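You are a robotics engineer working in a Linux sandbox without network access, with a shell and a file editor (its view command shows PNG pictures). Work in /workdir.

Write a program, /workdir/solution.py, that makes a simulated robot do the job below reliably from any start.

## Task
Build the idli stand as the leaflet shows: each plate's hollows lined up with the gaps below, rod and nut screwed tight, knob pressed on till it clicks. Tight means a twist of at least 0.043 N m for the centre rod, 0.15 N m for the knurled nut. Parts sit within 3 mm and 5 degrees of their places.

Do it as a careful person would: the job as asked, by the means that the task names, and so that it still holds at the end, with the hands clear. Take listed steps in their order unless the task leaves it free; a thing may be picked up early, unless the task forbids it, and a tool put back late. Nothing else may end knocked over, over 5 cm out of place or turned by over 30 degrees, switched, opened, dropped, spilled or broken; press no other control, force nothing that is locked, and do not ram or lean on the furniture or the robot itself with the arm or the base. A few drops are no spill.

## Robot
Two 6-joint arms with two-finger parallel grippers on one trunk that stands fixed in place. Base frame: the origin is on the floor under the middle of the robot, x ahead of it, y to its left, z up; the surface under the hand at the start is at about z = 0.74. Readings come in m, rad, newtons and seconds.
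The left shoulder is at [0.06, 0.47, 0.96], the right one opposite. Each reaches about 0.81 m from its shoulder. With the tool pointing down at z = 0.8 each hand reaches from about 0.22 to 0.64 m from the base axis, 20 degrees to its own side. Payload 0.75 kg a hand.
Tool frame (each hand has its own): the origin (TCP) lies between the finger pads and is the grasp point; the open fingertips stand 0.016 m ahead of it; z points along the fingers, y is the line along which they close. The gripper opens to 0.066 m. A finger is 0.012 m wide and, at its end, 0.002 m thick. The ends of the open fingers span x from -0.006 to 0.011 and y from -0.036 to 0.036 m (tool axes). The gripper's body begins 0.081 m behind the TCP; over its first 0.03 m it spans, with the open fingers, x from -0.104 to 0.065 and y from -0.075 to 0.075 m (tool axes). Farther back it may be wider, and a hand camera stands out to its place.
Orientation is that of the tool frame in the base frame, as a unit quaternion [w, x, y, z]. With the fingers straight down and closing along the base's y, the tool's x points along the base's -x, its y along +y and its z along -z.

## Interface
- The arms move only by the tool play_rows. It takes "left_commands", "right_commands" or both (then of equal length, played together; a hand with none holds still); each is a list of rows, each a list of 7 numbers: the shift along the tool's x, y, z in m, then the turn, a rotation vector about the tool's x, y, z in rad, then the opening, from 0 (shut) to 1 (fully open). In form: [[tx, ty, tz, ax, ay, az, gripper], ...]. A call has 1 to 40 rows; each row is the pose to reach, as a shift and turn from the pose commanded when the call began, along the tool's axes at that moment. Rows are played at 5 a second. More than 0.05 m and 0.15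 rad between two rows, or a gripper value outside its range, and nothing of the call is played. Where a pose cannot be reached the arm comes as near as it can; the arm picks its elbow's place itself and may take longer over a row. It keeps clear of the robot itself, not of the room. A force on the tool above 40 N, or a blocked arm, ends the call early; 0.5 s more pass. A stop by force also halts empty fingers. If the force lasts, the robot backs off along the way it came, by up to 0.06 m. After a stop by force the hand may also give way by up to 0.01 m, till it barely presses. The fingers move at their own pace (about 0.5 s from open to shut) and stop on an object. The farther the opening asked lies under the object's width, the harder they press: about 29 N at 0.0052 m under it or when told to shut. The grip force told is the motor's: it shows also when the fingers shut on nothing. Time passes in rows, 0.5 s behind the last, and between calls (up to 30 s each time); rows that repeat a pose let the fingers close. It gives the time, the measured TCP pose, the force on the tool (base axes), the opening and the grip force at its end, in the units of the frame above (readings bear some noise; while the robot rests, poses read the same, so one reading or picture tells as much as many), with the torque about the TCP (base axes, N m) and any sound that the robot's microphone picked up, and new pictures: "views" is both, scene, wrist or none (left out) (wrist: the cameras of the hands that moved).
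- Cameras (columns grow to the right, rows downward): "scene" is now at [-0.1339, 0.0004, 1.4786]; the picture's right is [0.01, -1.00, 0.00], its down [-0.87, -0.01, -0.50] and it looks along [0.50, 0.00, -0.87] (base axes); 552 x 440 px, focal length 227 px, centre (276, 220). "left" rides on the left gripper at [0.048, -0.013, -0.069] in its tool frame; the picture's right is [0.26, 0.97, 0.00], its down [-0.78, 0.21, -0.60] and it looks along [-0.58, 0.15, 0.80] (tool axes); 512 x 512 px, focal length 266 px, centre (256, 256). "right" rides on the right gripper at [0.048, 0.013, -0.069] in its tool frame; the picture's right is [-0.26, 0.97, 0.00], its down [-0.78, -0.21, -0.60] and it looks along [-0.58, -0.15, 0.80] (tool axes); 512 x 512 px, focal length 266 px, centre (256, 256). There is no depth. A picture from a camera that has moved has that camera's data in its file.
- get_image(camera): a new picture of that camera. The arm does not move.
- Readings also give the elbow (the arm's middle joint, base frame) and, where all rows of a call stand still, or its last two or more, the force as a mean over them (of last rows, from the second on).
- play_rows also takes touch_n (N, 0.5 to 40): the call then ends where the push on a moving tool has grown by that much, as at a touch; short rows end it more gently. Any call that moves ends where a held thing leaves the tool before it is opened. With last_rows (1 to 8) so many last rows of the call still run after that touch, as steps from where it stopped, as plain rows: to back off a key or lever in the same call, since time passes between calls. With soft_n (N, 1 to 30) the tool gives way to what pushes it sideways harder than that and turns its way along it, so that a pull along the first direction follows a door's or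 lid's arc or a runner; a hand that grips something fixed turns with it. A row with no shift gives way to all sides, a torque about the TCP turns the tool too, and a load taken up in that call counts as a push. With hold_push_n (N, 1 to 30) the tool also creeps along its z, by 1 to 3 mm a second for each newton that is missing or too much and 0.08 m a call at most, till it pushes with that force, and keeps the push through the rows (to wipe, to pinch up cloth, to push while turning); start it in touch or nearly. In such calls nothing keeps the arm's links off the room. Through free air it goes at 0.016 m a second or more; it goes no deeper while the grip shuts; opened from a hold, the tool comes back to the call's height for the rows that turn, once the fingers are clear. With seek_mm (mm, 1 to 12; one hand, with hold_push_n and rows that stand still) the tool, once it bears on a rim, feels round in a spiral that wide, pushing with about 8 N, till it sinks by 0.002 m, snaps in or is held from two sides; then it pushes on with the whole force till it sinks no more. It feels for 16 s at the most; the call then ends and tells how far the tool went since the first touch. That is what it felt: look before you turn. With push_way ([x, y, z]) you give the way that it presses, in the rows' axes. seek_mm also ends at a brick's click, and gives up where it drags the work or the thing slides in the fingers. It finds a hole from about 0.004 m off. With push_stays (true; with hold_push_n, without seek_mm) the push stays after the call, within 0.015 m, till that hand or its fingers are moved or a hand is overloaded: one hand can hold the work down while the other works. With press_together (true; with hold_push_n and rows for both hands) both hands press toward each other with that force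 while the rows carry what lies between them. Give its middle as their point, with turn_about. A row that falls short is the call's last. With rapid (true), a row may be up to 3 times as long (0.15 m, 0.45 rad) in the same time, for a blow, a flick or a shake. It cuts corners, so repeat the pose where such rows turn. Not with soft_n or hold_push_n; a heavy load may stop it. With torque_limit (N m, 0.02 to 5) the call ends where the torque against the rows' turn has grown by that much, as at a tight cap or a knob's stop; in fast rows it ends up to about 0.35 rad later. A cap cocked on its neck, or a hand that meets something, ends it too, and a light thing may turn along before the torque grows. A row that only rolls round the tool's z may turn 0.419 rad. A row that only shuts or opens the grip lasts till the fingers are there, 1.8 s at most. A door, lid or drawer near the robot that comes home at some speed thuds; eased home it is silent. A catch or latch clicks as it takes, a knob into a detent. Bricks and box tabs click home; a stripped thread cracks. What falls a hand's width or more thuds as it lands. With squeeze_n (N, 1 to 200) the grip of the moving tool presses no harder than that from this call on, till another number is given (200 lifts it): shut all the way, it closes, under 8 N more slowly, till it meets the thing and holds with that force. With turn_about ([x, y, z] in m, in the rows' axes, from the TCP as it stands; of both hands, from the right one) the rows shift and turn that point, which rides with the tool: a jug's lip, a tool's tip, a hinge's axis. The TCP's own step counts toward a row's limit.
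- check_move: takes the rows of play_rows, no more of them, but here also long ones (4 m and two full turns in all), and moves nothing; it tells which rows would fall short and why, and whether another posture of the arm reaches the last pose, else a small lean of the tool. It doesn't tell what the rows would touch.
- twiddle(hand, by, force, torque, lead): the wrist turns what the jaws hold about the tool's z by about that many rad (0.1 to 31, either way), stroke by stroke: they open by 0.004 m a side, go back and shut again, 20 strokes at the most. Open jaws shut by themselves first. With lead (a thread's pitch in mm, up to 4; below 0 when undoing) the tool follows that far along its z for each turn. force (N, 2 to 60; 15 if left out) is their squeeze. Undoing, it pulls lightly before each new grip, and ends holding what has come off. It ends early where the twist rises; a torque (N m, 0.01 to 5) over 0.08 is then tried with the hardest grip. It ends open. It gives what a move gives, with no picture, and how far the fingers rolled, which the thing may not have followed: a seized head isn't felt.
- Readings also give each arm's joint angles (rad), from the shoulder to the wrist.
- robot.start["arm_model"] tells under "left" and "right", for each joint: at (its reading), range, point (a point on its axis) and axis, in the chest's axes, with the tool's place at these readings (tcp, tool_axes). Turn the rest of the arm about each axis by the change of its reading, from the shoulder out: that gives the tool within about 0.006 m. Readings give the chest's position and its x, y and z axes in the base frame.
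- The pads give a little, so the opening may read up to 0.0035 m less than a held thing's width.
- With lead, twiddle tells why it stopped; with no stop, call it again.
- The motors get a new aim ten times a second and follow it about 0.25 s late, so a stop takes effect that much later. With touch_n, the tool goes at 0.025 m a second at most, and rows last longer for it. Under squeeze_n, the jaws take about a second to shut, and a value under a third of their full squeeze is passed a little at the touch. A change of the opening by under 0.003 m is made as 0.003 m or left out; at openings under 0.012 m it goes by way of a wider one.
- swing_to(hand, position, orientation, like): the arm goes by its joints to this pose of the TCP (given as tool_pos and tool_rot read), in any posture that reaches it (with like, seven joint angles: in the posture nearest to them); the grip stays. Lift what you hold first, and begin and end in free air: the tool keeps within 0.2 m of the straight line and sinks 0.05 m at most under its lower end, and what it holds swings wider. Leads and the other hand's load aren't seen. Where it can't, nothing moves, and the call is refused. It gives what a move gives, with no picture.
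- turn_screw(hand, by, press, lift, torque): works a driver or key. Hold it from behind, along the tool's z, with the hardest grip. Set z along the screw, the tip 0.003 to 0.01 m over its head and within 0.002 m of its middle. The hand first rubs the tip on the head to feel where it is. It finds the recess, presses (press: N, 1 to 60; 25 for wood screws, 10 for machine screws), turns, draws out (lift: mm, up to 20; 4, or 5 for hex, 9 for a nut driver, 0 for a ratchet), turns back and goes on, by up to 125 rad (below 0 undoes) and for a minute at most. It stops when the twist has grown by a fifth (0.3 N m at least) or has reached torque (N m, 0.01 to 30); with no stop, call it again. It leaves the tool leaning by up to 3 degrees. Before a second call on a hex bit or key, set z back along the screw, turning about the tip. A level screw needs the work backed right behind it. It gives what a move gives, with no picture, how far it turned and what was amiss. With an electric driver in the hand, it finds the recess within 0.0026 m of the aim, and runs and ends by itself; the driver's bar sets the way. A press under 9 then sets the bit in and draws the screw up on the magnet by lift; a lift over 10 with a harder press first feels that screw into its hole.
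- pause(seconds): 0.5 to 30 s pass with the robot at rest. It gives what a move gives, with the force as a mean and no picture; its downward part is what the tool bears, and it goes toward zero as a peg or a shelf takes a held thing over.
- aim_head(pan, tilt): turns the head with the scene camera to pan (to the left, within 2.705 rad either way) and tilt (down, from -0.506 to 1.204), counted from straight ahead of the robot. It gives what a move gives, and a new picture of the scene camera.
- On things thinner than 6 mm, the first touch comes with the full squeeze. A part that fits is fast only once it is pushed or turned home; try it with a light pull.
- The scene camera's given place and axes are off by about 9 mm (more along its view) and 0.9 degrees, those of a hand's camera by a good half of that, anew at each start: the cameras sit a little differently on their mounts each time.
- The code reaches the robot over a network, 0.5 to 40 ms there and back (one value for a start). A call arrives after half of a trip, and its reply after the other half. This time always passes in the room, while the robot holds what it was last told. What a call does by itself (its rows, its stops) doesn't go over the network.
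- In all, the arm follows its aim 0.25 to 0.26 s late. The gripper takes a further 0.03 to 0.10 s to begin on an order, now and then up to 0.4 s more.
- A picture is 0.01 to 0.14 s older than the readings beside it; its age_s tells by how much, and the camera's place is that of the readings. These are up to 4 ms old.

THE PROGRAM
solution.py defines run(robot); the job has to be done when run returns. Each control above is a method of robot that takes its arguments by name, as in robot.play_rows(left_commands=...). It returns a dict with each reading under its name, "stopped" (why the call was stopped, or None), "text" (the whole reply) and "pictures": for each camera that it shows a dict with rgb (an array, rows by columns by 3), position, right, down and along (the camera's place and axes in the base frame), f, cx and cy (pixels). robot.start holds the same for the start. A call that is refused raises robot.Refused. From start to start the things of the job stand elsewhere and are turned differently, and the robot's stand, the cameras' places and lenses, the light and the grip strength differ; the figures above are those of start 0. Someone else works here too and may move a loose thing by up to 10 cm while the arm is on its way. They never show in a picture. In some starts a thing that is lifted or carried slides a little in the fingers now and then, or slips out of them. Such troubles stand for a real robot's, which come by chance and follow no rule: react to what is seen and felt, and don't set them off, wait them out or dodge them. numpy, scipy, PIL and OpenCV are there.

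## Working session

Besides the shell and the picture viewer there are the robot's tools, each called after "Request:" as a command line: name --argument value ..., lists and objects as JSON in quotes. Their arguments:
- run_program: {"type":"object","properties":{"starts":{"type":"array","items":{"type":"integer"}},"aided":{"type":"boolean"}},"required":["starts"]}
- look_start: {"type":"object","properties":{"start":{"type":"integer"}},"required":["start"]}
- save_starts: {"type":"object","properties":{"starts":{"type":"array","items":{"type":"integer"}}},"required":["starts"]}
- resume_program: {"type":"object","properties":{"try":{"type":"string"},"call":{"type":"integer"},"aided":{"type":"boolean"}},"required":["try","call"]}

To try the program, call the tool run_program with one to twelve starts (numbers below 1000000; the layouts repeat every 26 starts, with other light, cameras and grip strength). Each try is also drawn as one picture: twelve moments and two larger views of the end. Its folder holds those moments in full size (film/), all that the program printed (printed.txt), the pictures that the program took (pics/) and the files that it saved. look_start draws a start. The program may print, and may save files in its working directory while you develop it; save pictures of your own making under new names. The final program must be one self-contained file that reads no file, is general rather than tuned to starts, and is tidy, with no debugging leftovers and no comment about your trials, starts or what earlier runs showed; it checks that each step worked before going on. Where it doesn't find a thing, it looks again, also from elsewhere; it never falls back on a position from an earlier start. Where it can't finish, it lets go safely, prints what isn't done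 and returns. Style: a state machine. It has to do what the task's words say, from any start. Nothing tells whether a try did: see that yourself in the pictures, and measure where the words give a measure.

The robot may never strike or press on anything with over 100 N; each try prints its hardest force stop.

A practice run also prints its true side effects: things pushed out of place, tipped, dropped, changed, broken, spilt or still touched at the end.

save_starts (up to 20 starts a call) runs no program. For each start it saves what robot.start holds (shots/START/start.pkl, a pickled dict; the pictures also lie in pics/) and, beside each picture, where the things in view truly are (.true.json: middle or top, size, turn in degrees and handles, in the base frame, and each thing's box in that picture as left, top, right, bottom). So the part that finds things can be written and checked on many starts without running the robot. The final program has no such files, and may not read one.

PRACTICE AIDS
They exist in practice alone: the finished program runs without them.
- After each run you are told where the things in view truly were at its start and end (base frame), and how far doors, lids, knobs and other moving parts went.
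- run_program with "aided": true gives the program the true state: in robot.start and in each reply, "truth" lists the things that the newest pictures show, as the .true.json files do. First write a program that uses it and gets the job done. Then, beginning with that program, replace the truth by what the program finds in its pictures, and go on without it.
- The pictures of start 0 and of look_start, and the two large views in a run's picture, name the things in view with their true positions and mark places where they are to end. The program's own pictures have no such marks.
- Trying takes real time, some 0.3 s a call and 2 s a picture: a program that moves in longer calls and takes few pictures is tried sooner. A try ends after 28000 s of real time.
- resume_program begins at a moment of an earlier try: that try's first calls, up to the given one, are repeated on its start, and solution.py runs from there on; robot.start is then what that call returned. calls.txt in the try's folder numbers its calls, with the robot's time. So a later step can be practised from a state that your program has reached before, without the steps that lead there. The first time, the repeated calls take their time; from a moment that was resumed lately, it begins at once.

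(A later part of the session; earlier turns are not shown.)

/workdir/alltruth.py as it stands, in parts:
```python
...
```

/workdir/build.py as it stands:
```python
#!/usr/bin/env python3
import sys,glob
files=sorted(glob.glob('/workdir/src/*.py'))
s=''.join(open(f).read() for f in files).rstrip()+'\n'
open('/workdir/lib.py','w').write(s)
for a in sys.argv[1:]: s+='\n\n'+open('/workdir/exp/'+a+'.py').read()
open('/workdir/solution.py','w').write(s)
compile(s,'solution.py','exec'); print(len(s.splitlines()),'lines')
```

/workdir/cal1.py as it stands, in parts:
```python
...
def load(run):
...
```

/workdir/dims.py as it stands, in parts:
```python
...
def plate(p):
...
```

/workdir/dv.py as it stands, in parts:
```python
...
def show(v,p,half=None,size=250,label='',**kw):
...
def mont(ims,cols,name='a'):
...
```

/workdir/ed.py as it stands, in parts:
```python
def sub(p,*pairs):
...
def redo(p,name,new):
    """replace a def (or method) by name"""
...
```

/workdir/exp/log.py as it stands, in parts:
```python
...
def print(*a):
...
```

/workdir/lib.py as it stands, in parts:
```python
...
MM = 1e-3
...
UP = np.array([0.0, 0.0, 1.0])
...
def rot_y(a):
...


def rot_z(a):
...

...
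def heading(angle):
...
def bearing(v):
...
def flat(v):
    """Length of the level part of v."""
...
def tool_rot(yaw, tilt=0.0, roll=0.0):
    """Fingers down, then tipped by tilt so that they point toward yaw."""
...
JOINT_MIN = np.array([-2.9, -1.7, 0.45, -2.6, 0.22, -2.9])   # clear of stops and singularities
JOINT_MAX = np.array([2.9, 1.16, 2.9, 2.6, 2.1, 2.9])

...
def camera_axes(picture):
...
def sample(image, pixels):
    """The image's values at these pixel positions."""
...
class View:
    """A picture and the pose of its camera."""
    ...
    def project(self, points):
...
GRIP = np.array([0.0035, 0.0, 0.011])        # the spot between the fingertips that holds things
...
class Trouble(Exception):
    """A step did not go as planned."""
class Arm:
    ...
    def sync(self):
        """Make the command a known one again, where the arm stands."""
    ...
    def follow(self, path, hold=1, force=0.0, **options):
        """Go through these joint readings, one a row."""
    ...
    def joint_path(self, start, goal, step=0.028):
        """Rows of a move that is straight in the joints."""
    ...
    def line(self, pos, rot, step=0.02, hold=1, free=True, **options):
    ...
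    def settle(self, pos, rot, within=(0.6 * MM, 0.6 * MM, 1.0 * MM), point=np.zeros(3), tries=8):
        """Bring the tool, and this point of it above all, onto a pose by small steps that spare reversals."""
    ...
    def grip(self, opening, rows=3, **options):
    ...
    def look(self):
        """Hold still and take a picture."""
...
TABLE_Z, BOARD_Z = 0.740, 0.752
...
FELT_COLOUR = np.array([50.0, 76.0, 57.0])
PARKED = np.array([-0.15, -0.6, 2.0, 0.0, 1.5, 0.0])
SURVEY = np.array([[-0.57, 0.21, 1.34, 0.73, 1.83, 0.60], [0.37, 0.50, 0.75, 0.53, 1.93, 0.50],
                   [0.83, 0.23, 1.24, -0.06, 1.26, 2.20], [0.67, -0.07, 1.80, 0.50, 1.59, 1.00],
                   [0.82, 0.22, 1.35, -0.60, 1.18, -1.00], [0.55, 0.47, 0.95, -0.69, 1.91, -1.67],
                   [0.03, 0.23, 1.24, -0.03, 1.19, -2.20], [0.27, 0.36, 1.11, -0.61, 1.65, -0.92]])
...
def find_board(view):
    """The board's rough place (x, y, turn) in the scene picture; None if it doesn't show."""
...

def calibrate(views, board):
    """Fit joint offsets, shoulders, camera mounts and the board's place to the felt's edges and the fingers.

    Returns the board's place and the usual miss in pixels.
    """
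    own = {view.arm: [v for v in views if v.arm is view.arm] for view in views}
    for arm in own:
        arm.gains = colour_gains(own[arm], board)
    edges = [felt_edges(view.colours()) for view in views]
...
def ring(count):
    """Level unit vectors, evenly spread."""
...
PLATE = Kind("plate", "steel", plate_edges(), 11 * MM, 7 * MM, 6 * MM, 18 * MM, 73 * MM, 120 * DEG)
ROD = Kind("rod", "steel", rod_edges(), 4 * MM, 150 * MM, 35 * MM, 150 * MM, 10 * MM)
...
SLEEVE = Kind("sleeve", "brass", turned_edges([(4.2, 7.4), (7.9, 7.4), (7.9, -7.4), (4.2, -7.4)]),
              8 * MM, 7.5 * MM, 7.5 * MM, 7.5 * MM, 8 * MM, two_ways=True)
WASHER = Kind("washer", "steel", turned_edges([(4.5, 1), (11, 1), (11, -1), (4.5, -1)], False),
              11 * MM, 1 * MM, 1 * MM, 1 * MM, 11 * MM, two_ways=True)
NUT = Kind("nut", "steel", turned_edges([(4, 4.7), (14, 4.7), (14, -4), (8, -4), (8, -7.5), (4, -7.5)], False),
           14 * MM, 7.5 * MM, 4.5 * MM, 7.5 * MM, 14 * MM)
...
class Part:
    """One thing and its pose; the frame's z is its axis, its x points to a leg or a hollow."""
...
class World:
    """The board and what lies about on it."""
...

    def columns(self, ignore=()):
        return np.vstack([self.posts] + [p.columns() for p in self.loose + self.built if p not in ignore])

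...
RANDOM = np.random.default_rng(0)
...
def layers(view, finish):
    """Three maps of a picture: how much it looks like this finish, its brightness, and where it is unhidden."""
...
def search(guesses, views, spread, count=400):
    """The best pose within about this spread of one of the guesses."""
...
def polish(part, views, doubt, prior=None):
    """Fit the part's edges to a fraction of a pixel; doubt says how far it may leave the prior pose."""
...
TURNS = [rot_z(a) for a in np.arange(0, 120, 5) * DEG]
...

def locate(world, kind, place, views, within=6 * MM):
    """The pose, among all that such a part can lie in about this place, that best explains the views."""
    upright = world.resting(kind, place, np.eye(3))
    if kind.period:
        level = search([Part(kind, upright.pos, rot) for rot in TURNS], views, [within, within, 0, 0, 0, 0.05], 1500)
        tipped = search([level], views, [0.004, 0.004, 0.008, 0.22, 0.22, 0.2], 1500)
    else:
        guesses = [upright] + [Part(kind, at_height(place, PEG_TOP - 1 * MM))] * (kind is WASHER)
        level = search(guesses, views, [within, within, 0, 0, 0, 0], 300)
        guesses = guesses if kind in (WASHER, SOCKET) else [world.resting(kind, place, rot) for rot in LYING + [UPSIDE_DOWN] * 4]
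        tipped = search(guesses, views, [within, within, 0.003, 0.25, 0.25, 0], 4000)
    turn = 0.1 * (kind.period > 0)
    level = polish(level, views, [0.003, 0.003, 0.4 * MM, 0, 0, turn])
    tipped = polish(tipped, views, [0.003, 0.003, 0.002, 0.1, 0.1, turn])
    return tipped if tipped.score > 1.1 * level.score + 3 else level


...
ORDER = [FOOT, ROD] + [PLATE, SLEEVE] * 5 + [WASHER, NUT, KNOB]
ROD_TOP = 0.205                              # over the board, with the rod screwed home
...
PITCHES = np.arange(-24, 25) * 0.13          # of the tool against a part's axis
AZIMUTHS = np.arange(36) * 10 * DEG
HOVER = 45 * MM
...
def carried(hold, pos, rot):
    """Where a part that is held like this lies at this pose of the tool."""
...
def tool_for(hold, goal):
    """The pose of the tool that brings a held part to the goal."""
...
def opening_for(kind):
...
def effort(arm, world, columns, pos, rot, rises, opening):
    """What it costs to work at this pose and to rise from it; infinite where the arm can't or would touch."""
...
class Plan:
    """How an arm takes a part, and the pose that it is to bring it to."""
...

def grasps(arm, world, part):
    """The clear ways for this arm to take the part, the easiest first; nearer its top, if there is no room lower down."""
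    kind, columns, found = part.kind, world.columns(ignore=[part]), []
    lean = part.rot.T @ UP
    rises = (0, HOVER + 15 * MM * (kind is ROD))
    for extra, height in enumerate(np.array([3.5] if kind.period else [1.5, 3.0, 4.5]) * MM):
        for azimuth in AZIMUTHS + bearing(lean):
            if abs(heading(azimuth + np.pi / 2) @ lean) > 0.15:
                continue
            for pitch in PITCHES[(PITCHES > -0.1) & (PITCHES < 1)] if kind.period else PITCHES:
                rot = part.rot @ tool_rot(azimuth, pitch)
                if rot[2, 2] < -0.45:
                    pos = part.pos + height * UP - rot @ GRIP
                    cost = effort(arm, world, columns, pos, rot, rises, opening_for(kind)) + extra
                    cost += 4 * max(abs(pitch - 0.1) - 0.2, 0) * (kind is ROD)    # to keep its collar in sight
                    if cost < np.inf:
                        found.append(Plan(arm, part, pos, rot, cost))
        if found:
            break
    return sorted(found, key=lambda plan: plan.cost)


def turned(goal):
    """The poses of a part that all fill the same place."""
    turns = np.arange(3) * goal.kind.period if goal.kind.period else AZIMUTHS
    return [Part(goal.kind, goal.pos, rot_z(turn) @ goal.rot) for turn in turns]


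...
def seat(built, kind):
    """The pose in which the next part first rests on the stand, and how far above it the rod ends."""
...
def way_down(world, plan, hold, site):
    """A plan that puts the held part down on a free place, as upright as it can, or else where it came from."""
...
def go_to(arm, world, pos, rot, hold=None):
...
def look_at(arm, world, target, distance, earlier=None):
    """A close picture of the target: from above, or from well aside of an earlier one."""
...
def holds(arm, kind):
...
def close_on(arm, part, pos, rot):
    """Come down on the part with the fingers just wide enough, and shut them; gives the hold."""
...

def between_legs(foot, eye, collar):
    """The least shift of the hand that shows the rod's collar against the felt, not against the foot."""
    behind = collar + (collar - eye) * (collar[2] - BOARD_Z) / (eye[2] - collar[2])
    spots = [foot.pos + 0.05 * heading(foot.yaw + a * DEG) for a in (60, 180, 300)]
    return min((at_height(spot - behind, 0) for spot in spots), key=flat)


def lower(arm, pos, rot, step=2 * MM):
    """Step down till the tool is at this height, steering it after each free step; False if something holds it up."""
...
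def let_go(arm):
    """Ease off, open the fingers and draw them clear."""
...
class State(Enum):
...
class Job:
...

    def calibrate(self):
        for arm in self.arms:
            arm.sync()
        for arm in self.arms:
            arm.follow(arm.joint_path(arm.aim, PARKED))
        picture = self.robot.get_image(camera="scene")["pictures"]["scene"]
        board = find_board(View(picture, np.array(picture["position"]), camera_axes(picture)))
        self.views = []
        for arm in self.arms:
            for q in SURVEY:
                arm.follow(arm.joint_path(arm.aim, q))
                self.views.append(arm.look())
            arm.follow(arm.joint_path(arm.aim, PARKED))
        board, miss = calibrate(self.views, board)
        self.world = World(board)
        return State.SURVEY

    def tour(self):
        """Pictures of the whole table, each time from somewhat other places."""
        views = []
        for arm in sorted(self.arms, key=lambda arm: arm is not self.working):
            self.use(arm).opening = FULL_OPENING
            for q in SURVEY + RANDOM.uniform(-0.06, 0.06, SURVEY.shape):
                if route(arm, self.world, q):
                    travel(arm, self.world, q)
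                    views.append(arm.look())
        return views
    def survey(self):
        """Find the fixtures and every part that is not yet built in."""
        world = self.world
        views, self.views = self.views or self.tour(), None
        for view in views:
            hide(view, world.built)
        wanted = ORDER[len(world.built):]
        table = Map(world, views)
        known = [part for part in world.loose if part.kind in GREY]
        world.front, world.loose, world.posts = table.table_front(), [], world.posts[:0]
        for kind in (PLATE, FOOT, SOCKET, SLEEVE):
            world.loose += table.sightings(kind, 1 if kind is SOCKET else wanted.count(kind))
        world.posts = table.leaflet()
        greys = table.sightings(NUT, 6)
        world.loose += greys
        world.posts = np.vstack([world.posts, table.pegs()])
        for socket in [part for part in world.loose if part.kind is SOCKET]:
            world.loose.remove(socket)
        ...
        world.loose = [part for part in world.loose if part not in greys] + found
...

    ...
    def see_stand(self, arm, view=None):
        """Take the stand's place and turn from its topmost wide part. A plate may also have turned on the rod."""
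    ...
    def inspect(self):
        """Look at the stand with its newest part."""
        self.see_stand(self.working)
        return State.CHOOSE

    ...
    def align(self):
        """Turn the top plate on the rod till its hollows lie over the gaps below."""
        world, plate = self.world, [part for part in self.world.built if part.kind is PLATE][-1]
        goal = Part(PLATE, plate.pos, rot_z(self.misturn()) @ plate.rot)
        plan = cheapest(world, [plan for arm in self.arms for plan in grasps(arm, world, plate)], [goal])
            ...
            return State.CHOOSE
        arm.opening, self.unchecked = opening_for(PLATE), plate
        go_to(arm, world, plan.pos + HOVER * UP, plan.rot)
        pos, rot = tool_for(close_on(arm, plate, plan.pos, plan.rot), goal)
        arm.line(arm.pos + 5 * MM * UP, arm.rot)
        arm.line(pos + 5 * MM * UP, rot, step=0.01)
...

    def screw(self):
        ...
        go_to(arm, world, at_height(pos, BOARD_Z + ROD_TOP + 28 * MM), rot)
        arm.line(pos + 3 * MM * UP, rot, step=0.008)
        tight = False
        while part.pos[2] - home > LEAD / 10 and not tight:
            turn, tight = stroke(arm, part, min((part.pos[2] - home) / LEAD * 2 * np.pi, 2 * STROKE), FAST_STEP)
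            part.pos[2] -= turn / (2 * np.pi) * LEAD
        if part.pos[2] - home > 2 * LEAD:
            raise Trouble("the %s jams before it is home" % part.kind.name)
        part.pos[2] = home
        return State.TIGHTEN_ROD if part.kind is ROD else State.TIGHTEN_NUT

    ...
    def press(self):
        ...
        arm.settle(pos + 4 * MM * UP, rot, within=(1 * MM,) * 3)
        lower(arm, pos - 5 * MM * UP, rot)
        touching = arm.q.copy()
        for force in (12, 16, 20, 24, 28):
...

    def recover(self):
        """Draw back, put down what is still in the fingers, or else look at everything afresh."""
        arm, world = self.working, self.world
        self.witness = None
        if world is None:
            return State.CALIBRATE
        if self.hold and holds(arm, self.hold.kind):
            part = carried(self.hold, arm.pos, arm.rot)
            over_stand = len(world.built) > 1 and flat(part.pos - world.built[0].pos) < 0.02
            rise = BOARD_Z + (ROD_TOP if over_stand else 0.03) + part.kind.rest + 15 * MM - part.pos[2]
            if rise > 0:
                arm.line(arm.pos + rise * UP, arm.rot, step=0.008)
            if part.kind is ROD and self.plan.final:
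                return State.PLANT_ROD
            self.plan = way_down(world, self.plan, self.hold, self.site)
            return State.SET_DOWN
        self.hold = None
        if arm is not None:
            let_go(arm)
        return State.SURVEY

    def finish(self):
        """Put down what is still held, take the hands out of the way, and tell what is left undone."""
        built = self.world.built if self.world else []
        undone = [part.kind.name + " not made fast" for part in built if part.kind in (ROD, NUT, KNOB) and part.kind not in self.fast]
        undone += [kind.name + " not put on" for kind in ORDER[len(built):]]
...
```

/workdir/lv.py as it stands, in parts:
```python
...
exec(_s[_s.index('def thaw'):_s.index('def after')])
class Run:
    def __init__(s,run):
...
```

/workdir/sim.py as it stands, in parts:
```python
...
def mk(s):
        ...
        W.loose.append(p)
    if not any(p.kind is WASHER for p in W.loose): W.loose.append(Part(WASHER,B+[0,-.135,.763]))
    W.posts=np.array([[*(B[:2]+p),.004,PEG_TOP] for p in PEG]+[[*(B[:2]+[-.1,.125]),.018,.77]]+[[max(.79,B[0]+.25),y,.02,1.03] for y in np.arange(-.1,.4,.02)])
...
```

```bash
cd /workdir && for f in runs/*/log.txt; do if grep -q "left the tool\|not in the fingers" $f; then echo "== $f"; grep -n -B4 -A1 "left the tool" $f | grep -v "^--" | cut -c1-170 | grep -v "!!" | head -14; fi; done 2>/dev/null | head -120
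```

```text
== runs/035_start1/log.txt
== runs/035_start2/log.txt
390-    saw plate [ 376.4 -369.3  770.2] y112 m0.69  ERR [2.4 2.7] dy0 tt0 z[0.752, 0.776]
391-    settle [-0.1 -0.3 -0.6] 0.5deg
392-    settle [ 0.3 -0.2  0.1] 0.4deg
393-    grip 0 z784.8 F[2.3 2.1 2.9] Tz-0.14 gap20.6 fg31.5
394:      >> stopped in row 6 (right hand): the held thing left the tool; the commanded pose is now the measured one
396-1226s call 644 RECOVER built 10
== runs/035_start6/log.txt
== runs/035_start7/log.txt
== runs/038_start0/log.txt
166-    grip 18 z935.6 F[-2.2 -3.  -1.9] Tz-0.01 gap17.9 fg0.1
167-    roll -1.84 -> -2.65 [377.  -85.5 935.8] F[-0.6 -1.1 -1.3] Tz0.02 gap17.9 fg0.2
168-    settle [ 0.   0.3 -0.9] 0.2deg
169-    grip 0 z942.9 F[ 6.8  8.8 -0.6] Tz-0.03 gap7.1 fg28.8
170:      >> stopped in row 14 (right hand): the held thing left the tool; the commanded pose is now the measured one
172-615s call 247 RECOVER built 2
== runs/038_start3/log.txt
49-    settle [-0.6  0.1  0.1] 0.8deg
50-    settle [-0.6 -0.4 -1.3] 0.4deg
51-    grip 0 z789.3 F[10.5  3.9 -0.3] Tz0.14 gap23.5 fg26.9
52-247s call 69 SET_DOWN built 0
53:      >> stopped in row 7 (right hand): the held thing left the tool; the commanded pose is now the measured one
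55-252s call 72 RECOVER built 0
745-    saw plate [578.   32.8 770.1] y20 m0.44  ERR [0.  0.8] dy-0 tt0 z[0.752, 0.776]
746-    settle [-0.1  0.2  2.3] 0.4deg
747-    settle [0.6 0.2 0.9] 0.2deg
748-    grip 0 z786.9 F[-2.   1.6 -1.2] Tz0.02 gap20.7 fg27.2
749:      >> stopped in row 6 (left hand): the held thing left the tool; the commanded pose is now the measured one
751-2044s call 1210 RECOVER built 0
1474-    saw plate [574.6  34.7 770.1] y59 m0.44  ERR [0.6 0.7] dy-0 tt0 z[0.752, 0.776]
1475-    settle [-0.2 -0.2  2.4] 0.3deg
== runs/038_start6/log.txt
388-    saw sleeve [ 629.1 -244.7  747.1] y-0 m0.29  ERR [ 0.1 -4.7] tt0 z[0.74, 0.755]
389-    settle [ 0.5 -0.1  1.1] 0.2deg
390-    settle [-1.5 -1.2 -3.1] 0.6deg
391-    grip 0 z762.0 F[ 4.7  2.1 13.3] Tz0.09 gap14.4 fg33.3
392:      >> stopped in row 5 (right hand): the held thing left the tool; the commanded pose is now the measured one
394-1404s call 664 RECOVER built 11
== runs/045_start19/log.txt
== runs/045_start20/log.txt
360-    plan left plate [612.9  74.6 769.9] y40 m0.31 pitch 0.91 cost 1.9 
361-1116s call 638 ALIGN built 11
362-    settle [ 1.  -1.5 -0.6] 0.4deg
363-    settle [-0.1 -0.1  0.5] 0.2deg
364:      >> stopped in row 3 (right hand): the held thing left the tool; the commanded pose is now the measured one
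366-1129s call 645 RECOVER built 11
```

```bash
cd /workdir && for f in runs/03[58]*/log.txt runs/045*/log.txt; do n=$(grep -c "PICK built" $f); echo "$f picks $n: $(grep '!!' $f | cut -c6-75 | sed 's/^c[0-9]* //' | sort | uniq -c | sort -rn | head -5 | tr '\n' '|' | tr -s ' ')"; done | cut -c1-330; sed -n 355,375p runs/045_start20/log.txt | cut -c1-150; grep -n -B12 -A3 "not in the fingers" runs/045_start19/log.txt | cut -c1-190 | head -40
```

```text
runs/035_start0/log.txt picks 10:  7 b1 PICK: the rod is not where it was| 1 b1 Not done: rod, plate, sleeve, plate, sleeve, plate, sleeve, pl|
runs/035_start1/log.txt picks 16:  2 b5 THREAD: the sleeve doesn't sit where it belongs| 1 b5 PICK: the sleeve is not in the fingers| 1 b4 THREAD: the plate doesn't sit where it belongs| 1 b3 THREAD: the sleeve doesn't go over the tip| 1 b10 THREAD: the plate doesn't sit where it belongs|
runs/035_start2/log.txt picks 19:  1 b6 PICK: the plate is not where it was| 1 b10 THREAD: the plate doesn't sit where it belongs| 1 b10 PICK: the right arm was stopped: stopped in row 6 (right hand|
runs/035_start4/log.txt picks 4:  4 b1 CHOOSE: no rod is to be seen| 1 b1 SET_DOWN: the left arm was stopped: stopped in row 2 (left han| 1 b1 PLANT_ROD: the left arm was stopped: stopped in row 2 (left ha| 1 b1 PICK: the rod is not where it was| 1 b1 Not done: rod, plate, sleeve, plate, sleeve, plate, sleeve, pl|
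runs/035_start6/log.txt picks 11:  4 b3 PICK: the sleeve is not in the fingers| 1 b3 SURVEY: the left arm was stopped: stopped in row 6 (left hand)| 1 b3 PICK: the washer is not where it was| 1 b3 Not done: sleeve, plate, sleeve, plate, sleeve, plate, sleeve,| 1 b2 THREAD: the plate doesn't sit where it belongs|
runs/035_start7/log.txt picks 5:  3 b3 SET_DOWN: a straight move is out of reach| 2 b3 RECOVER: a straight move is out of reach| 1 b3 THREAD: a straight move is out of reach| 1 b3 PICK: the sleeve is not in the fingers| 1 b3 Not done: sleeve, plate, sleeve, plate, sleeve, plate, sleeve,|
runs/035_start8/log.txt picks 8:  7 b1 PICK: the rod is not where it was| 1 b1 Not done: rod, plate, sleeve, plate, sleeve, plate, sleeve, pl|
runs/038_start0/log.txt picks 19:  1 b5 THREAD: the sleeve doesn't sit where it belongs| 1 b2 SCREW: the right arm was stopped: stopped in row 14 (right han|
runs/038_start1/log.txt picks 10:  7 b3 THREAD: the sleeve doesn't sit where it belongs| 1 b3 Not done: sleeve not put on, plate not put on, sleeve not put |
runs/038_start11/log.txt picks 16:  1 b13 CHOOSE: no nut is to be seen|
runs/038_start12/log.txt picks 25:  2 b3 THREAD: a straight move is out of reach| 2 b11 THREAD: the sleeve doesn't sit where it belongs| 1 b4 THREAD: the plate doesn't sit where it belongs| 1 b3 THREAD: the sleeve doesn't sit where it belongs| 1 b2 THREAD: a straight move is out of reach|
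runs/038_start3/log.txt picks 239:  3 b0 PICK: the left arm was stopped: stopped in row 6 (left hand):| 2 b0 PICK: the left arm was stopped: stopped in row 5 (left hand):| 1 b0 SET_DOWN: the right arm was stopped: stopped in row 7 (right ha| 1 b0 SET_DOWN: no clear way for the right arm| 1 b0 Not done: foot not put on, rod not p
runs/038_start4/log.txt picks 19:  1 b6 THREAD: the plate doesn't sit where it belongs| 1 b4 THREAD: the plate doesn't sit where it belongs| 1 b2 THREAD: the plate doesn't sit where it belongs|
runs/038_start6/log.txt picks 22:  1 b9 THREAD: there is no way to place the sleeve| 1 b11 PICK: the sleeve is not where it was| 1 b11 PICK: the right arm was stopped: stopped in row 5 (right hand|
runs/038_start7/log.txt picks 0: 
runs/038_start8/log.txt picks 0: 
runs/038_start9/log.txt picks 0: 
runs/045_start1/log.txt picks 2:  7 b1 PLANT_ROD: the stand is not where it was| 1 b1 PLANT_ROD: the left arm was stopped: stopped in row 2 (left ha| 1 b1 Not done: rod not put on, plate not put on, sleeve not put on,|
runs/045_start16/log.txt picks 20:  1 b9 THREAD: the sleeve doesn't go over the tip| 1 b14 PICK: the knob is not where it was| 1 b13 THREAD: the nut doesn't go over the tip|
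runs/045_start19/log.txt picks 17:  7 b12 CHOOSE: no washer is to be seen| 1 b12 THREAD: the washer is not in the fingers| 1 b12 Not done: washer not put on, nut not put on, knob not put on| 1 b0 PICK: the sleeve is not where it was|
runs/045_start20/log.txt picks 14:  7 b12 CHOOSE: no washer is to be seen| 1 b12 THREAD: the washer doesn't go over the tip| 1 b12 Not done: washer not put on, nut not put on, knob not put on| 1 b11 ALIGN: the right arm was stopped: stopped in row 3 (right han|
runs/045_start3/log.txt picks 12:  8 b11 CHOOSE: there is no way to bring the sleeve| 1 b11 Not done: sleeve not put on, washer not put on, nut not put o| 1 b10 THREAD: the plate doesn't sit where it belongs|
runs/045_start7/log.txt picks 16:  1 b10 THREAD: the plate doesn't sit where it belongs|
runs/045_start8/log.txt picks 17:  1 b9 THREAD: the sleeve doesn't sit where it belongs|
runs/045_start9/log.txt picks 18:  1 b3 THREAD: the sleeve doesn't sit where it belongs|
    plan left plate [612.9  74.6 769.9] y40 m0.31 pitch 0.91 cost 1.9 
1101s call 634 ALIGN built 11
    pic 77 r
    stand plate [ 425.  -147.7  909.3] y62 m0.34  ERR [ 3.  -0.7] dy-0 tt0 z[0.891, 0.915] mis-6.2
1116s call 638 CHOOSE built 11
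    plan left plate [612.9  74.6 769.9] y40 m0.31 pitch 0.91 cost 1.9 
1116s call 638 ALIGN built 11
    settle [ 1.  -1.5 -0.6] 0.4deg
    settle [-0.1 -0.1  0.5] 0.2deg
      >> stopped in row 3 (right hand): the held thing left the tool; the commanded pose is now the measured one
  !! c645 b11 ALIGN: the right arm was stopped: stopped in row 3 (right hand): the held thing left the tool; the commanded pose is now the measured on
1129s call 645 RECOVER built 11
    grip 16 z923.0 F[ 1.3  2.5 -0.6] Tz-0.06 gap15.8 fg0.2
1133s call 648 SURVEY built 11
    pic 78 r
    pic 79 r
    pic 80 r
    pic 81 r
    pic 82 r
    pic 83 r
    pic 84 r
457-    settle [ 0.3 -0.2 -2.3] 0.6deg
458-    lower z967.1 False [2.3 3.  4.2] 977:1/-2 977:4/2 978:7/3 975:8/4 973:7/4 971:8/4 971:10/6
459-    lower z967.1 False [2.1 2.4 1.3] 969:10/5 969:12/5 968:13/6
460-    lower z967.1 True [ 1.4  0.9 -1.2]
461-    lower z946.1 False [ 2.1  1.9 19.9] 966:17/9
462-    lower z946.1 False [ 1.7  1.3 19.8]
463-    lower z946.1 False [ 2.3  2.5 20.1]
464-    lower z946.1 False [ 2.1  2.4 19.9]
465-    lower z946.1 False [ 1.7  1.4 19.7]
466-    lower z946.1 False [ 2.3  2.1 19.7]
467-    lower z948.1 False [ 2.3  2.1 17.7]
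468-    lower z939.1 False [ 2.3  2.1 26.7]
469:  !! c830 b12 THREAD: the washer is not in the fingers
470-1482s call 830 RECOVER built 12
471-    grip 23 z966.1 F[ 0.8  2.  -0.7] Tz0.04 gap23.2 fg0.1
472-1486s call 833 SURVEY built 12
```

```bash
cd /workdir && export OMP_NUM_THREADS=1 && cat > t2.py <<'E'
from lv import *
ims=[]
for run in ('045_start7','045_start8','045_start9','045_start16','045_start19','045_start20'):
    R=Run(run); line=run[4:]
    for e in R.E:
        if e['state']!='inspect': continue
        v=R[e['n']]; j=v.job; B=j.world.built
        if len(B)<3: continue
        j.see_stand(v.arm,v)
        out=[]
        for b,k in ((B[:-1],B[-1].kind),(B,ORDER[len(B)] if len(B)<15 else None)):
            if k is None: continue
            g=seat(b,k)[0]
            if b is not B: g=B[-1]
            G_=[Part(k,g.pos,r) for r in TURNS] if k.period else [g]
            s=search(G_,[v],[.0015,.0015,.002,0,0,.05*(k.period>0)],600 if k.period else 200)
            out.append('%s%.2f'%(k.name[:2],s.match))
            if len(B)>=12 and run in ('045_start7','045_start8','045_start9'): ims.append(show(v,s,.03,180,label=f"{k.name} {'is' if b is not B else 'no'} {s.match:.2f}"))
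        line+=' '+'/'.join(out)
    print(line,flush=True)
mont(ims,9)
E
python3 t2.py
```

```text
Traceback (most recent call last):
  File "/workdir/t2.py", line 9, in <module>
    j.see_stand(v.arm,v)
    ~~~~~~~~~~~^^^^^^^^^
  File "<string>", line 1724, in see_stand
AttributeError: 'Job' object has no attribute 'unchecked'
```

```bash
cd /workdir && export OMP_NUM_THREADS=1 && sed -i 's/^class Run:/Job.unchecked=None\nclass Run:/' lv.py && time python3 t2.py
```

```text
start7 pl0.20/sl-0.25 pl0.41/sl-0.23 sl0.14/pl-0.30 pl0.50/sl-0.20 sl0.35/pl-0.20 pl0.19/sl-0.23 sl0.31/pl-0.21 pl0.44/sl-0.22 sl0.31/pl-0.18 pl0.20/sl-0.24 sl0.34/wa-0.22 wa-0.22/nu-0.25 nu-0.07/kn-0.17 nu-0.14/kn-0.24 kn0.36
start8 pl0.40/sl-0.24 sl0.23/pl-0.21 pl0.44/sl-0.18 sl0.22/pl-0.22 pl0.51/sl-0.24 sl0.25/pl-0.22 pl0.47/sl-0.19 sl0.34/pl-0.28 pl0.45/sl-0.17 sl0.31/wa-0.05 wa-0.14/nu-0.24 nu-0.00/kn-0.24 nu-0.10/kn-0.31 kn0.03
start9 pl0.45/sl-0.26 sl0.30/pl-0.20 pl0.44/sl-0.22 sl0.20/pl-0.28 pl0.40/sl-0.21 sl0.17/pl-0.27 pl0.43/sl-0.22 sl0.16/pl-0.27 pl0.40/sl-0.22 sl0.37/wa-0.22 wa-0.01/nu-0.10 nu0.03/kn-0.29 nu-0.17/kn-0.23 kn0.51
start16 pl0.42/sl-0.20 sl0.17/pl-0.25 pl0.41/sl-0.21 sl0.31/pl-0.23 pl0.41/sl-0.20 sl0.18/pl-0.25 pl0.44/sl-0.25 sl0.18/pl-0.29 pl0.36/sl-0.27 sl0.26/wa-0.13 wa0.00/nu-0.11 nu0.06/kn-0.19 nu-0.19/kn-0.26 kn0.20
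start19 pl0.50/sl-0.23 sl0.32/pl-0.20 pl0.42/sl-0.25 sl0.36/pl-0.20 pl0.62/sl-0.21 sl0.22/pl-0.27 pl0.39/sl-0.26 sl0.24/pl-0.29 pl0.60/sl-0.20 sl0.22/wa-0.12
start20 pl0.44/sl-0.21 sl0.26/pl-0.23 pl0.35/sl-0.21 sl0.21/pl-0.24 pl0.29/sl-0.22 sl0.27/pl-0.23 pl0.30/sl-0.25 sl0.27/pl-0.23 pl0.30/sl-0.23 pl0.35/sl-0.25 sl0.43/wa-0.22
real	1m0.906s
user	1m0.304s
sys	0m0.524s
```

View /workdir/view/a.png

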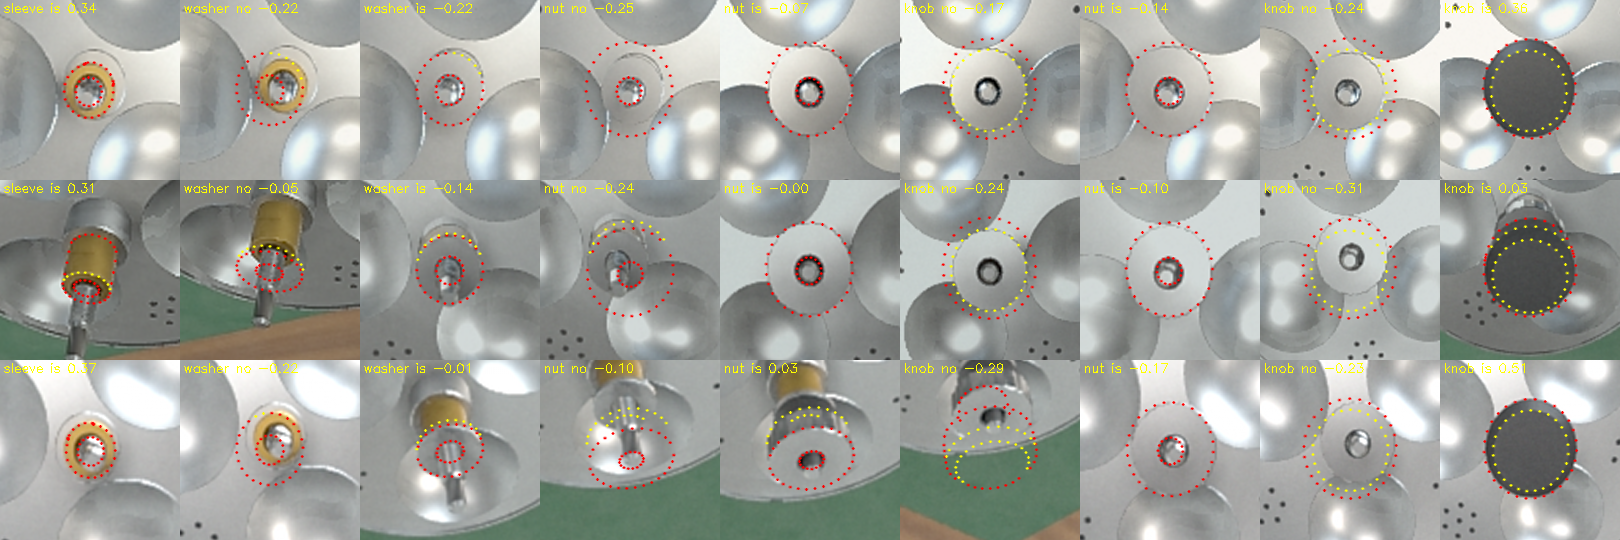

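```bash
cd /workdir && export OMP_NUM_THREADS=1 && cat > t2.py <<'E'
from lv import *
import collections
res=collections.defaultdict(list)
for run in ('045_start7','045_start8','045_start9','045_start16','045_start19','045_start20','038_start0','038_start4','038_start6','038_start11','038_start12'):
    R=Run(run)
    for e in R.E:
        if e['state']!='inspect': continue
        try: v=R[e['n']]
        except Exception as x: print(run,x); break
        j=v.job; B=j.world.built; v.toll=0.0
        if len(B)<9: continue
        for b,k in ((B[:-1],B[-1].kind),(B,ORDER[len(B)] if len(B)<15 else None)):
            if k is None: continue
            g=seat(b,k)[0] if b is B else B[-1]
            if k is WASHER:
                res[k.name+'B',b is not B].append(sample(layers(v,'brass'),v.project(g.pos+np.vstack([ring(12)*6*MM,ring(8)*4*MM])))[:,0].mean())
            G_=[Part(k,g.pos,r) for r in TURNS] if k.period else [g]
            s=search(G_,[v],[.004,.004,.002,0,0,.05*(k.period>0)],1200 if k.period else 400)
            res[k.name,b is not B].append(s.match)
for k in sorted(res): print(k,np.sort(res[k]) if len(res[k])<14 else np.percentile(res[k],[0,5,50,95,100]))
E
time python3 t2.py
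```

```text
('knob', False) [-0.07 -0.07 -0.    0.09  0.1 ]
('knob', True) [0.22 0.27 0.29 0.39 0.43 0.56 0.7  0.75 0.79]
('nut', False) [-0.02 -0.01  0.01  0.01  0.08  0.1   0.1   0.13  0.14]
('nut', True) [0.05 0.06 0.16 0.29 0.43]
('plate', False) [-0.11 -0.1  -0.09 -0.09 -0.08 -0.06 -0.06 -0.05 -0.05 -0.03 -0.  ]
('plate', True) [0.38 0.43 0.6  0.76 0.77]
('sleeve', False) [-0.01 -0.01  0.02  0.07  0.09]
('sleeve', True) [0.38 0.39 0.52 0.6  0.65]
('washer', False) [0.07 0.08 0.09 0.1  0.1  0.11 0.11 0.11 0.13 0.15 0.16]
('washer', True) [0.01 0.07 0.08 0.1  0.21 0.22 0.23 0.25 0.3 ]
('washerB', False) [0.34 0.37 0.37 0.41 0.42 0.44 0.46 0.49 0.49 0.5  0.52]
('washerB', True) [0. 0. 0. 0. 0. 0. 0. 0. 0.]
real	0m36.927s
user	0m35.470s
sys	0m1.364s
```

```bash
cd /workdir && export OMP_NUM_THREADS=1 && python3 - <<'E'
from ed import *
sub('10','JOINT_MAX = np.array([2.9, 1.16,','JOINT_MAX = np.array([2.9, 1.18,')
redo('45','grasps','''
def grasps(arm, world, part):
    """The clear ways for this arm to take the part, the easiest first.

    Where there are none, it is taken nearer its top; one that lies may also be taken askew, as the pads square it up.
    """
    kind, columns, found = part.kind, world.columns(ignore=[part]), []
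    lean = part.rot.T @ UP
    rises = (0, HOVER + 15 * MM * (kind is ROD))
    heights = np.array([3.5] if kind.period else [1.5, 3.0, 4.5]) * MM
    skews = [[0.0]] + [[-0.15, 0.15], [-0.3, 0.3]] * (abs(lean[2]) < 0.5)
    for extra, (pair, height) in enumerate(itertools.product(skews, heights)):
        for azimuth in AZIMUTHS + bearing(lean):
            if abs(heading(azimuth + np.pi / 2) @ lean) > 0.15:
                continue
            for skew, pitch in itertools.product(pair, PITCHES[(PITCHES > -0.1) & (PITCHES < 1)] if kind.period else PITCHES):
                rot = rot_z(skew) @ part.rot @ tool_rot(azimuth, pitch)
                if rot[2, 2] < -0.45:
                    pos = part.pos + height * UP - rot @ GRIP
                    cost = effort(arm, world, columns, pos, rot, rises, opening_for(kind)) + extra
                    cost += 4 * max(abs(pitch - 0.1) - 0.2, 0) * (kind is ROD)    # to keep its collar in sight
                    if cost < np.inf:
                        found.append(Plan(arm, part, pos, rot, cost))
        if found:
            break
    return sorted(found, key=lambda plan: plan.cost)
''')
sub('45','* (abs(lean[2]) < 0.5)','* int(abs(lean[2]) < 0.5)')
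sub('50','def between_legs(','''def on_stand(part, view):
    """Whether the picture bears out that the part is on the stand. The washer shows by hiding the sleeve under it."""
    if part.kind in (SLEEVE, WASHER):
        top = part.pos + part.kind.above * UP + np.vstack([ring(12) * 6 * MM, ring(8) * 4 * MM])
        return (sample(layers(view, "brass"), view.project(top))[:, 0].mean() > 0.15) == (part.kind is SLEEVE)
    return part.kind is not PLATE or level_fit(part, view).match > 0


def between_legs(''')
sub('38','def locate(','''def level_fit(part, view):
    """The foot or a plate as the picture shows it: level, at its known height, near its place and in any turn."""
    seen = search([Part(part.kind, part.pos, rot) for rot in TURNS], [view], [0.008, 0.008, 0, 0, 0, 0.05], 2000)
    return polish(seen, [view], [0.003, 0.003, 0.4 * MM, 0, 0, 0.1])


def locate(''')
sub('35','''    def columns(self, ignore=()):
        return np.vstack([self.posts]''','''    def widest(self):
        """The topmost wide part of the stand."""
        return [part for part in self.built if part.kind.period][-1]

    def columns(self, ignore=()):
        return np.vstack([self.posts]''')
sub('60','''        world = self.world
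        wide = [part for part in world.built if part.kind.period][-1]
        view = view or look_at(arm, world, wide.pos, 0.21)
        seen = search([Part(wide.kind, wide.pos, rot) for rot in TURNS], [view], [0.008, 0.008, 0, 0, 0, 0.05], 2000)
        seen = polish(seen, [view], [0.003, 0.003, 0.4 * MM, 0, 0, 0.1])
''','''        world, wide = self.world, self.world.widest()
        seen = level_fit(wide, view or look_at(arm, world, wide.pos, 0.21))
''',
'''        """Look at the stand with its newest part."""
        self.see_stand(self.working)
''','''        """Look at the stand; a part that has just been put on has to show on it."""
        world, arm = self.world, self.working
        view = look_at(arm, world, world.widest().pos, 0.21)
        if world.built[-1] is self.unchecked and not on_stand(self.unchecked, view):
            raise Trouble("the %s is not on the rod" % world.built.pop().kind.name)
        self.see_stand(arm, view)
''',
'''        world, plate = self.world, [part for part in self.world.built if part.kind is PLATE][-1]
''','''        world, plate = self.world, self.world.widest()
''',
'''        arm.opening, self.unchecked = opening_for(PLATE), plate
        go_to(arm, world, plan.pos + HOVER * UP, plan.rot)
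        pos, rot = tool_for(close_on(arm, plate, plan.pos, plan.rot), goal)
''','''        arm.opening = opening_for(PLATE) + 20 * MM
        go_to(arm, world, plan.pos + HOVER * UP, plan.rot)
        self.see_stand(arm, arm.look())
        pos, goal.pos, self.unchecked = plan.pos + plate.pos - goal.pos, plate.pos, plate
        pos, rot = tool_for(close_on(arm, plate, pos, plan.rot), goal)
''',
'''        arm.line(pos + 3 * MM * UP, rot, step=0.008)
        tight = False
''','''        arm.line(pos + 3 * MM * UP, rot, step=0.008)
        if part.kind is NUT:
            arm.settle(pos, rot)
            arm.grip(0)
            if holds(arm, ROD):
                raise Trouble("the %s is not on the rod" % world.built.pop().kind.name)
        tight = False
''',
'''        lower(arm, pos - 5 * MM * UP, rot)
        touching''','''        if lower(arm, pos - 9 * MM * UP, rot):
            raise Trouble("the %s is not on the rod" % self.world.built.pop().kind.name)
        touching''')
redo('60','recover','''
    def recover(self):
        """Draw back and put down what is still in the fingers; else look for it on the rod, or at everything afresh."""
        arm, world, hold = self.working, self.world, self.hold
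        self.witness = None
        if world is None:
            return State.CALIBRATE
        part = hold and carried(hold, arm.pos, arm.rot)
        at_rod = hold and len(world.built) > 1 and flat(part.pos - world.built[0].pos) < 0.02
        if hold and holds(arm, hold.kind):
            rise = BOARD_Z + (ROD_TOP if at_rod else 0.03) + part.kind.rest + 15 * MM - part.pos[2]
            if rise > 0:
                arm.line(arm.pos + rise * UP, arm.rot, step=0.008)
            if part.kind is ROD and self.plan.final:
                return State.PLANT_ROD
            self.plan = way_down(world, self.plan, hold, self.site)
            return State.SET_DOWN
        self.hold = None
        if at_rod:
            self.unchecked = seat(world.built, part.kind)[0]
            world.built.append(self.unchecked)
        if arm is not None:
            let_go(arm)
        return State.INSPECT if at_rod else State.SURVEY
''')
redo('60','calibrate','''
    def calibrate(self):
        """Find the board, and learn from pictures of it where the hands and their cameras truly are."""
        for arm in self.arms:
            arm.sync()
        for arm in self.arms:
            arm.follow(arm.joint_path(arm.aim, PARKED))
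        for pan, tilt in GLANCES:
            picture = self.robot.aim_head(pan=pan, tilt=tilt)["pictures"]["scene"]
            board = find_board(View(picture, np.array(picture["position"]), camera_axes(picture)))
            if board is not None:
                break
        else:
            raise Trouble("the board is not to be seen")
        self.views = []
        for arm in self.arms:
            for q in SURVEY + RANDOM.uniform(-0.05, 0.05, SURVEY.shape) * (self.troubles > 0):
                arm.follow(arm.joint_path(arm.aim, q))
                self.views.append(arm.look())
            arm.follow(arm.joint_path(arm.aim, PARKED))
        board, miss = calibrate(self.views, board)
        if miss > 1.0:
            raise Trouble("the pictures of the board don't agree")
        self.world = World(board)
        return State.SURVEY
''')
sub('30','PARKED = ','GLANCES = ((0.0, 1.04), (0.4, 0.9), (-0.4, 0.9))  # pan and tilt of the head\nPARKED = ')
E
./build.py log && grep -h calibrated runs/045*/log.txt && python3 - <<'E'
s=open('sim.py').read()
if 'EXTRA' not in s:
    s=s.replace("    if not any(p.kind is WASHER","    EXTRA={3:(.676,-.113)}\n    if s in EXTRA: W.loose.append(Part(SLEEVE,[*EXTRA[s],.748],rot_y(np.pi/2)))\n    if not any(p.kind is WASHER")
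    open('sim.py','w').write(s)
E
(python3 sim.py "(3,2,7)" & python3 sim.py "(19,23,16)"; wait)
```

```text
2182 lines
    calibrated [444.1  49.7  16.6] 0.14
    calibrated [441.5  49.8  -8.9] 0.15
    calibrated [500.6   7.    5.9] 0.15
    calibrated [ 538.8 -100.2    3.4] 0.15
    calibrated [ 496.1 -107.    13.1] 0.14
    calibrated [ 442.  -105.6  -15.8] 0.16
    calibrated [537.8 -72.4   7.9] 0.13
    calibrated [492.6  12.7  -0.3] 0.15
3 site[432 142] [0.5, 0.72] | foR0.8/5.2 roL0.3/0.0 col0.9/1.8 plL0.9/1.4 slL0.9/5.1 plL0.9/2.0 slR0.9/6.0 plL0.5/2.1 slR0.9/5.9 plR0.9/4.9 slL-0.3/4.2 plR0.9/4.6 slR-0.8/14.5 waR0.9/4.6 nuR0.9/4.8 knR0.9/4.2 40s
19 site[379  76] [0.51, 0.63] slR0.1/0.2* slL0.1/0.0* | foL0.5/1.2 roL0.0/0.0 col1.0/1.8 plL0.9/2.7 slL0.9/3.1 plR0.9/4.2 slL0.8/3.1 plL0.9/4.3 slR1.3/3.6 plR0.5/4.3 slR0.7/4.3 plL0.0/3.9 slR0.8/4.4 waR0.5/3.7 nuR0.5/3.2 knR0.7/0.4 48s
2 site[415  70] [0.53, 0.65] slL0.0/0.0* nuR0.1/0.2* | foL0.5/0.5 roL0.1/0.0 col0.9/1.9 plL0.9/2.6 slL0.9/2.3 plL0.9/4.2 slL0.8/2.9 plR0.8/4.1 slL1.2/3.4 plL0.5/4.5 slR0.7/4.3 plR0.7/4.4 slR0.7/5.7 waR0.7/3.1 nuR0.7/3.4 knR0.7/3.4 53s
23 site[370  32] [0.54, 0.59] slL0.7/1.9* | foR0.3/0.6 roL0.1/0.0 col0.9/1.9 plL0.9/1.9 slL1.2/2.6 plR0.5/4.2 slR0.7/1.6 plL0.9/4.2 slL0.7/3.0 plL0.4/4.4 slR0.7/3.3 plR0.5/4.3 slR0.8/4.5 waR0.4/3.7 nuR0.7/0.8 knR0.4/2.7 54s
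7 site[ 435 -130] [0.71, 0.51] slR-0.8/3.9* | foR0.0/0.0 roR0.3/0.9 col0.9/1.8 plR0.9/3.6 slL0.9/2.6 plR0.9/4.2 slR0.8/3.1 plR0.5/4.7 slR0.7/4.1 plL0.9/4.8 slR0.8/4.2 plL0.9/4.8 slR0.7/4.6 waR0.8/1.3 nuR0.7/0.7 knR0.5/0.4 52s
16 site[365  70] [0.5, 0.62] slR0.1/0.3* | foL0.4/0.6 roL0.0/0.0 col0.9/1.8 plL0.9/3.3 slR0.9/2.3 plR0.9/4.2 slL0.7/2.7 plL0.9/4.2 slR0.8/4.5 plR0.5/4.3 slR0.8/4.5 plL0.0/4.3 slR0.7/5.3 waR0.5/1.8 nuR0.5/3.2 knR2.5/3.3* knR0.9/4.3 52s
```

```bash
cd /workdir
cat > verdict.py <<'E'
import pickle,sys,glob,re
def wrap(a,p=120): return (a+p/2)%p-p/2
for R in sorted(glob.glob('/workdir/runs/%s_*'%sys.argv[1]),key=lambda r:int(r.split('start')[-1])):
    try: D=pickle.load(open(R+'/log.pkl','rb'))
    except Exception as e: print(R,e); continue
    last={}
    T=next((e['truth'] for e in D['views'][::-1] if e['truth']),[])
    foot=[t for t in T if 'foot' in t['name']]; P=sorted([t for t in T if 'plate' in t['name'] and t['centre'][2]>.785],key=lambda t:t['centre'][2])
    ys=[t['yaw'] for t in P]; txt=''
    if foot and ys: txt='p1-foot %.0f | '%wrap(ys[0]-foot[0]['yaw'])
    txt+=' '.join('%.0f'%wrap(b-a-60) for a,b in zip(ys,ys[1:]))
    for n in ('rod','nut','knob'): txt+=''.join(' %s %.0f'%(n,t['foot_top_z'][1]*1e3) for t in T if n in t['name'])
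    L=open(R+'/log.txt').read().splitlines()
    print(R.split('/')[-1],txt,L[-1])
E
python3 verdict.py 045
```

```text
045_start1  rod 994 knob 779 END built 1 calls 140 pics 37 clock 264 cpu 42 mem 202
045_start3 p1-foot -1 | 1 0 1 -1 rod 957 nut 764 knob 779 END built 11 calls 946 pics 195 clock 1875 cpu 182 mem 201
045_start7 p1-foot 0 | 0 0 -1 0 rod 957 nut 944 knob 975 END built 15 calls 898 pics 101 clock 1601 cpu 160 mem 202
045_start8 p1-foot 2 | -1 -1 1 -1 rod 957 nut 944 knob 975 END built 15 calls 917 pics 99 clock 1567 cpu 153 mem 202
045_start9 p1-foot -1 | 1 1 -2 0 rod 957 nut 944 knob 975 END built 15 calls 931 pics 103 clock 1615 cpu 172 mem 202
045_start16 p1-foot 1 | 0 0 0 -1 rod 957 nut 944 knob 975 END built 15 calls 1072 pics 128 clock 1884 cpu 187 mem 201
045_start19 p1-foot 0 | 0 0 -2 1 rod 957 nut 764 knob 779 END built 12 calls 1099 pics 219 clock 2127 cpu 216 mem 202
045_start20 p1-foot 0 | 0 0 1 32 rod 957 nut 764 knob 779 END built 12 calls 1041 pics 215 clock 2013 cpu 196 mem 203
```

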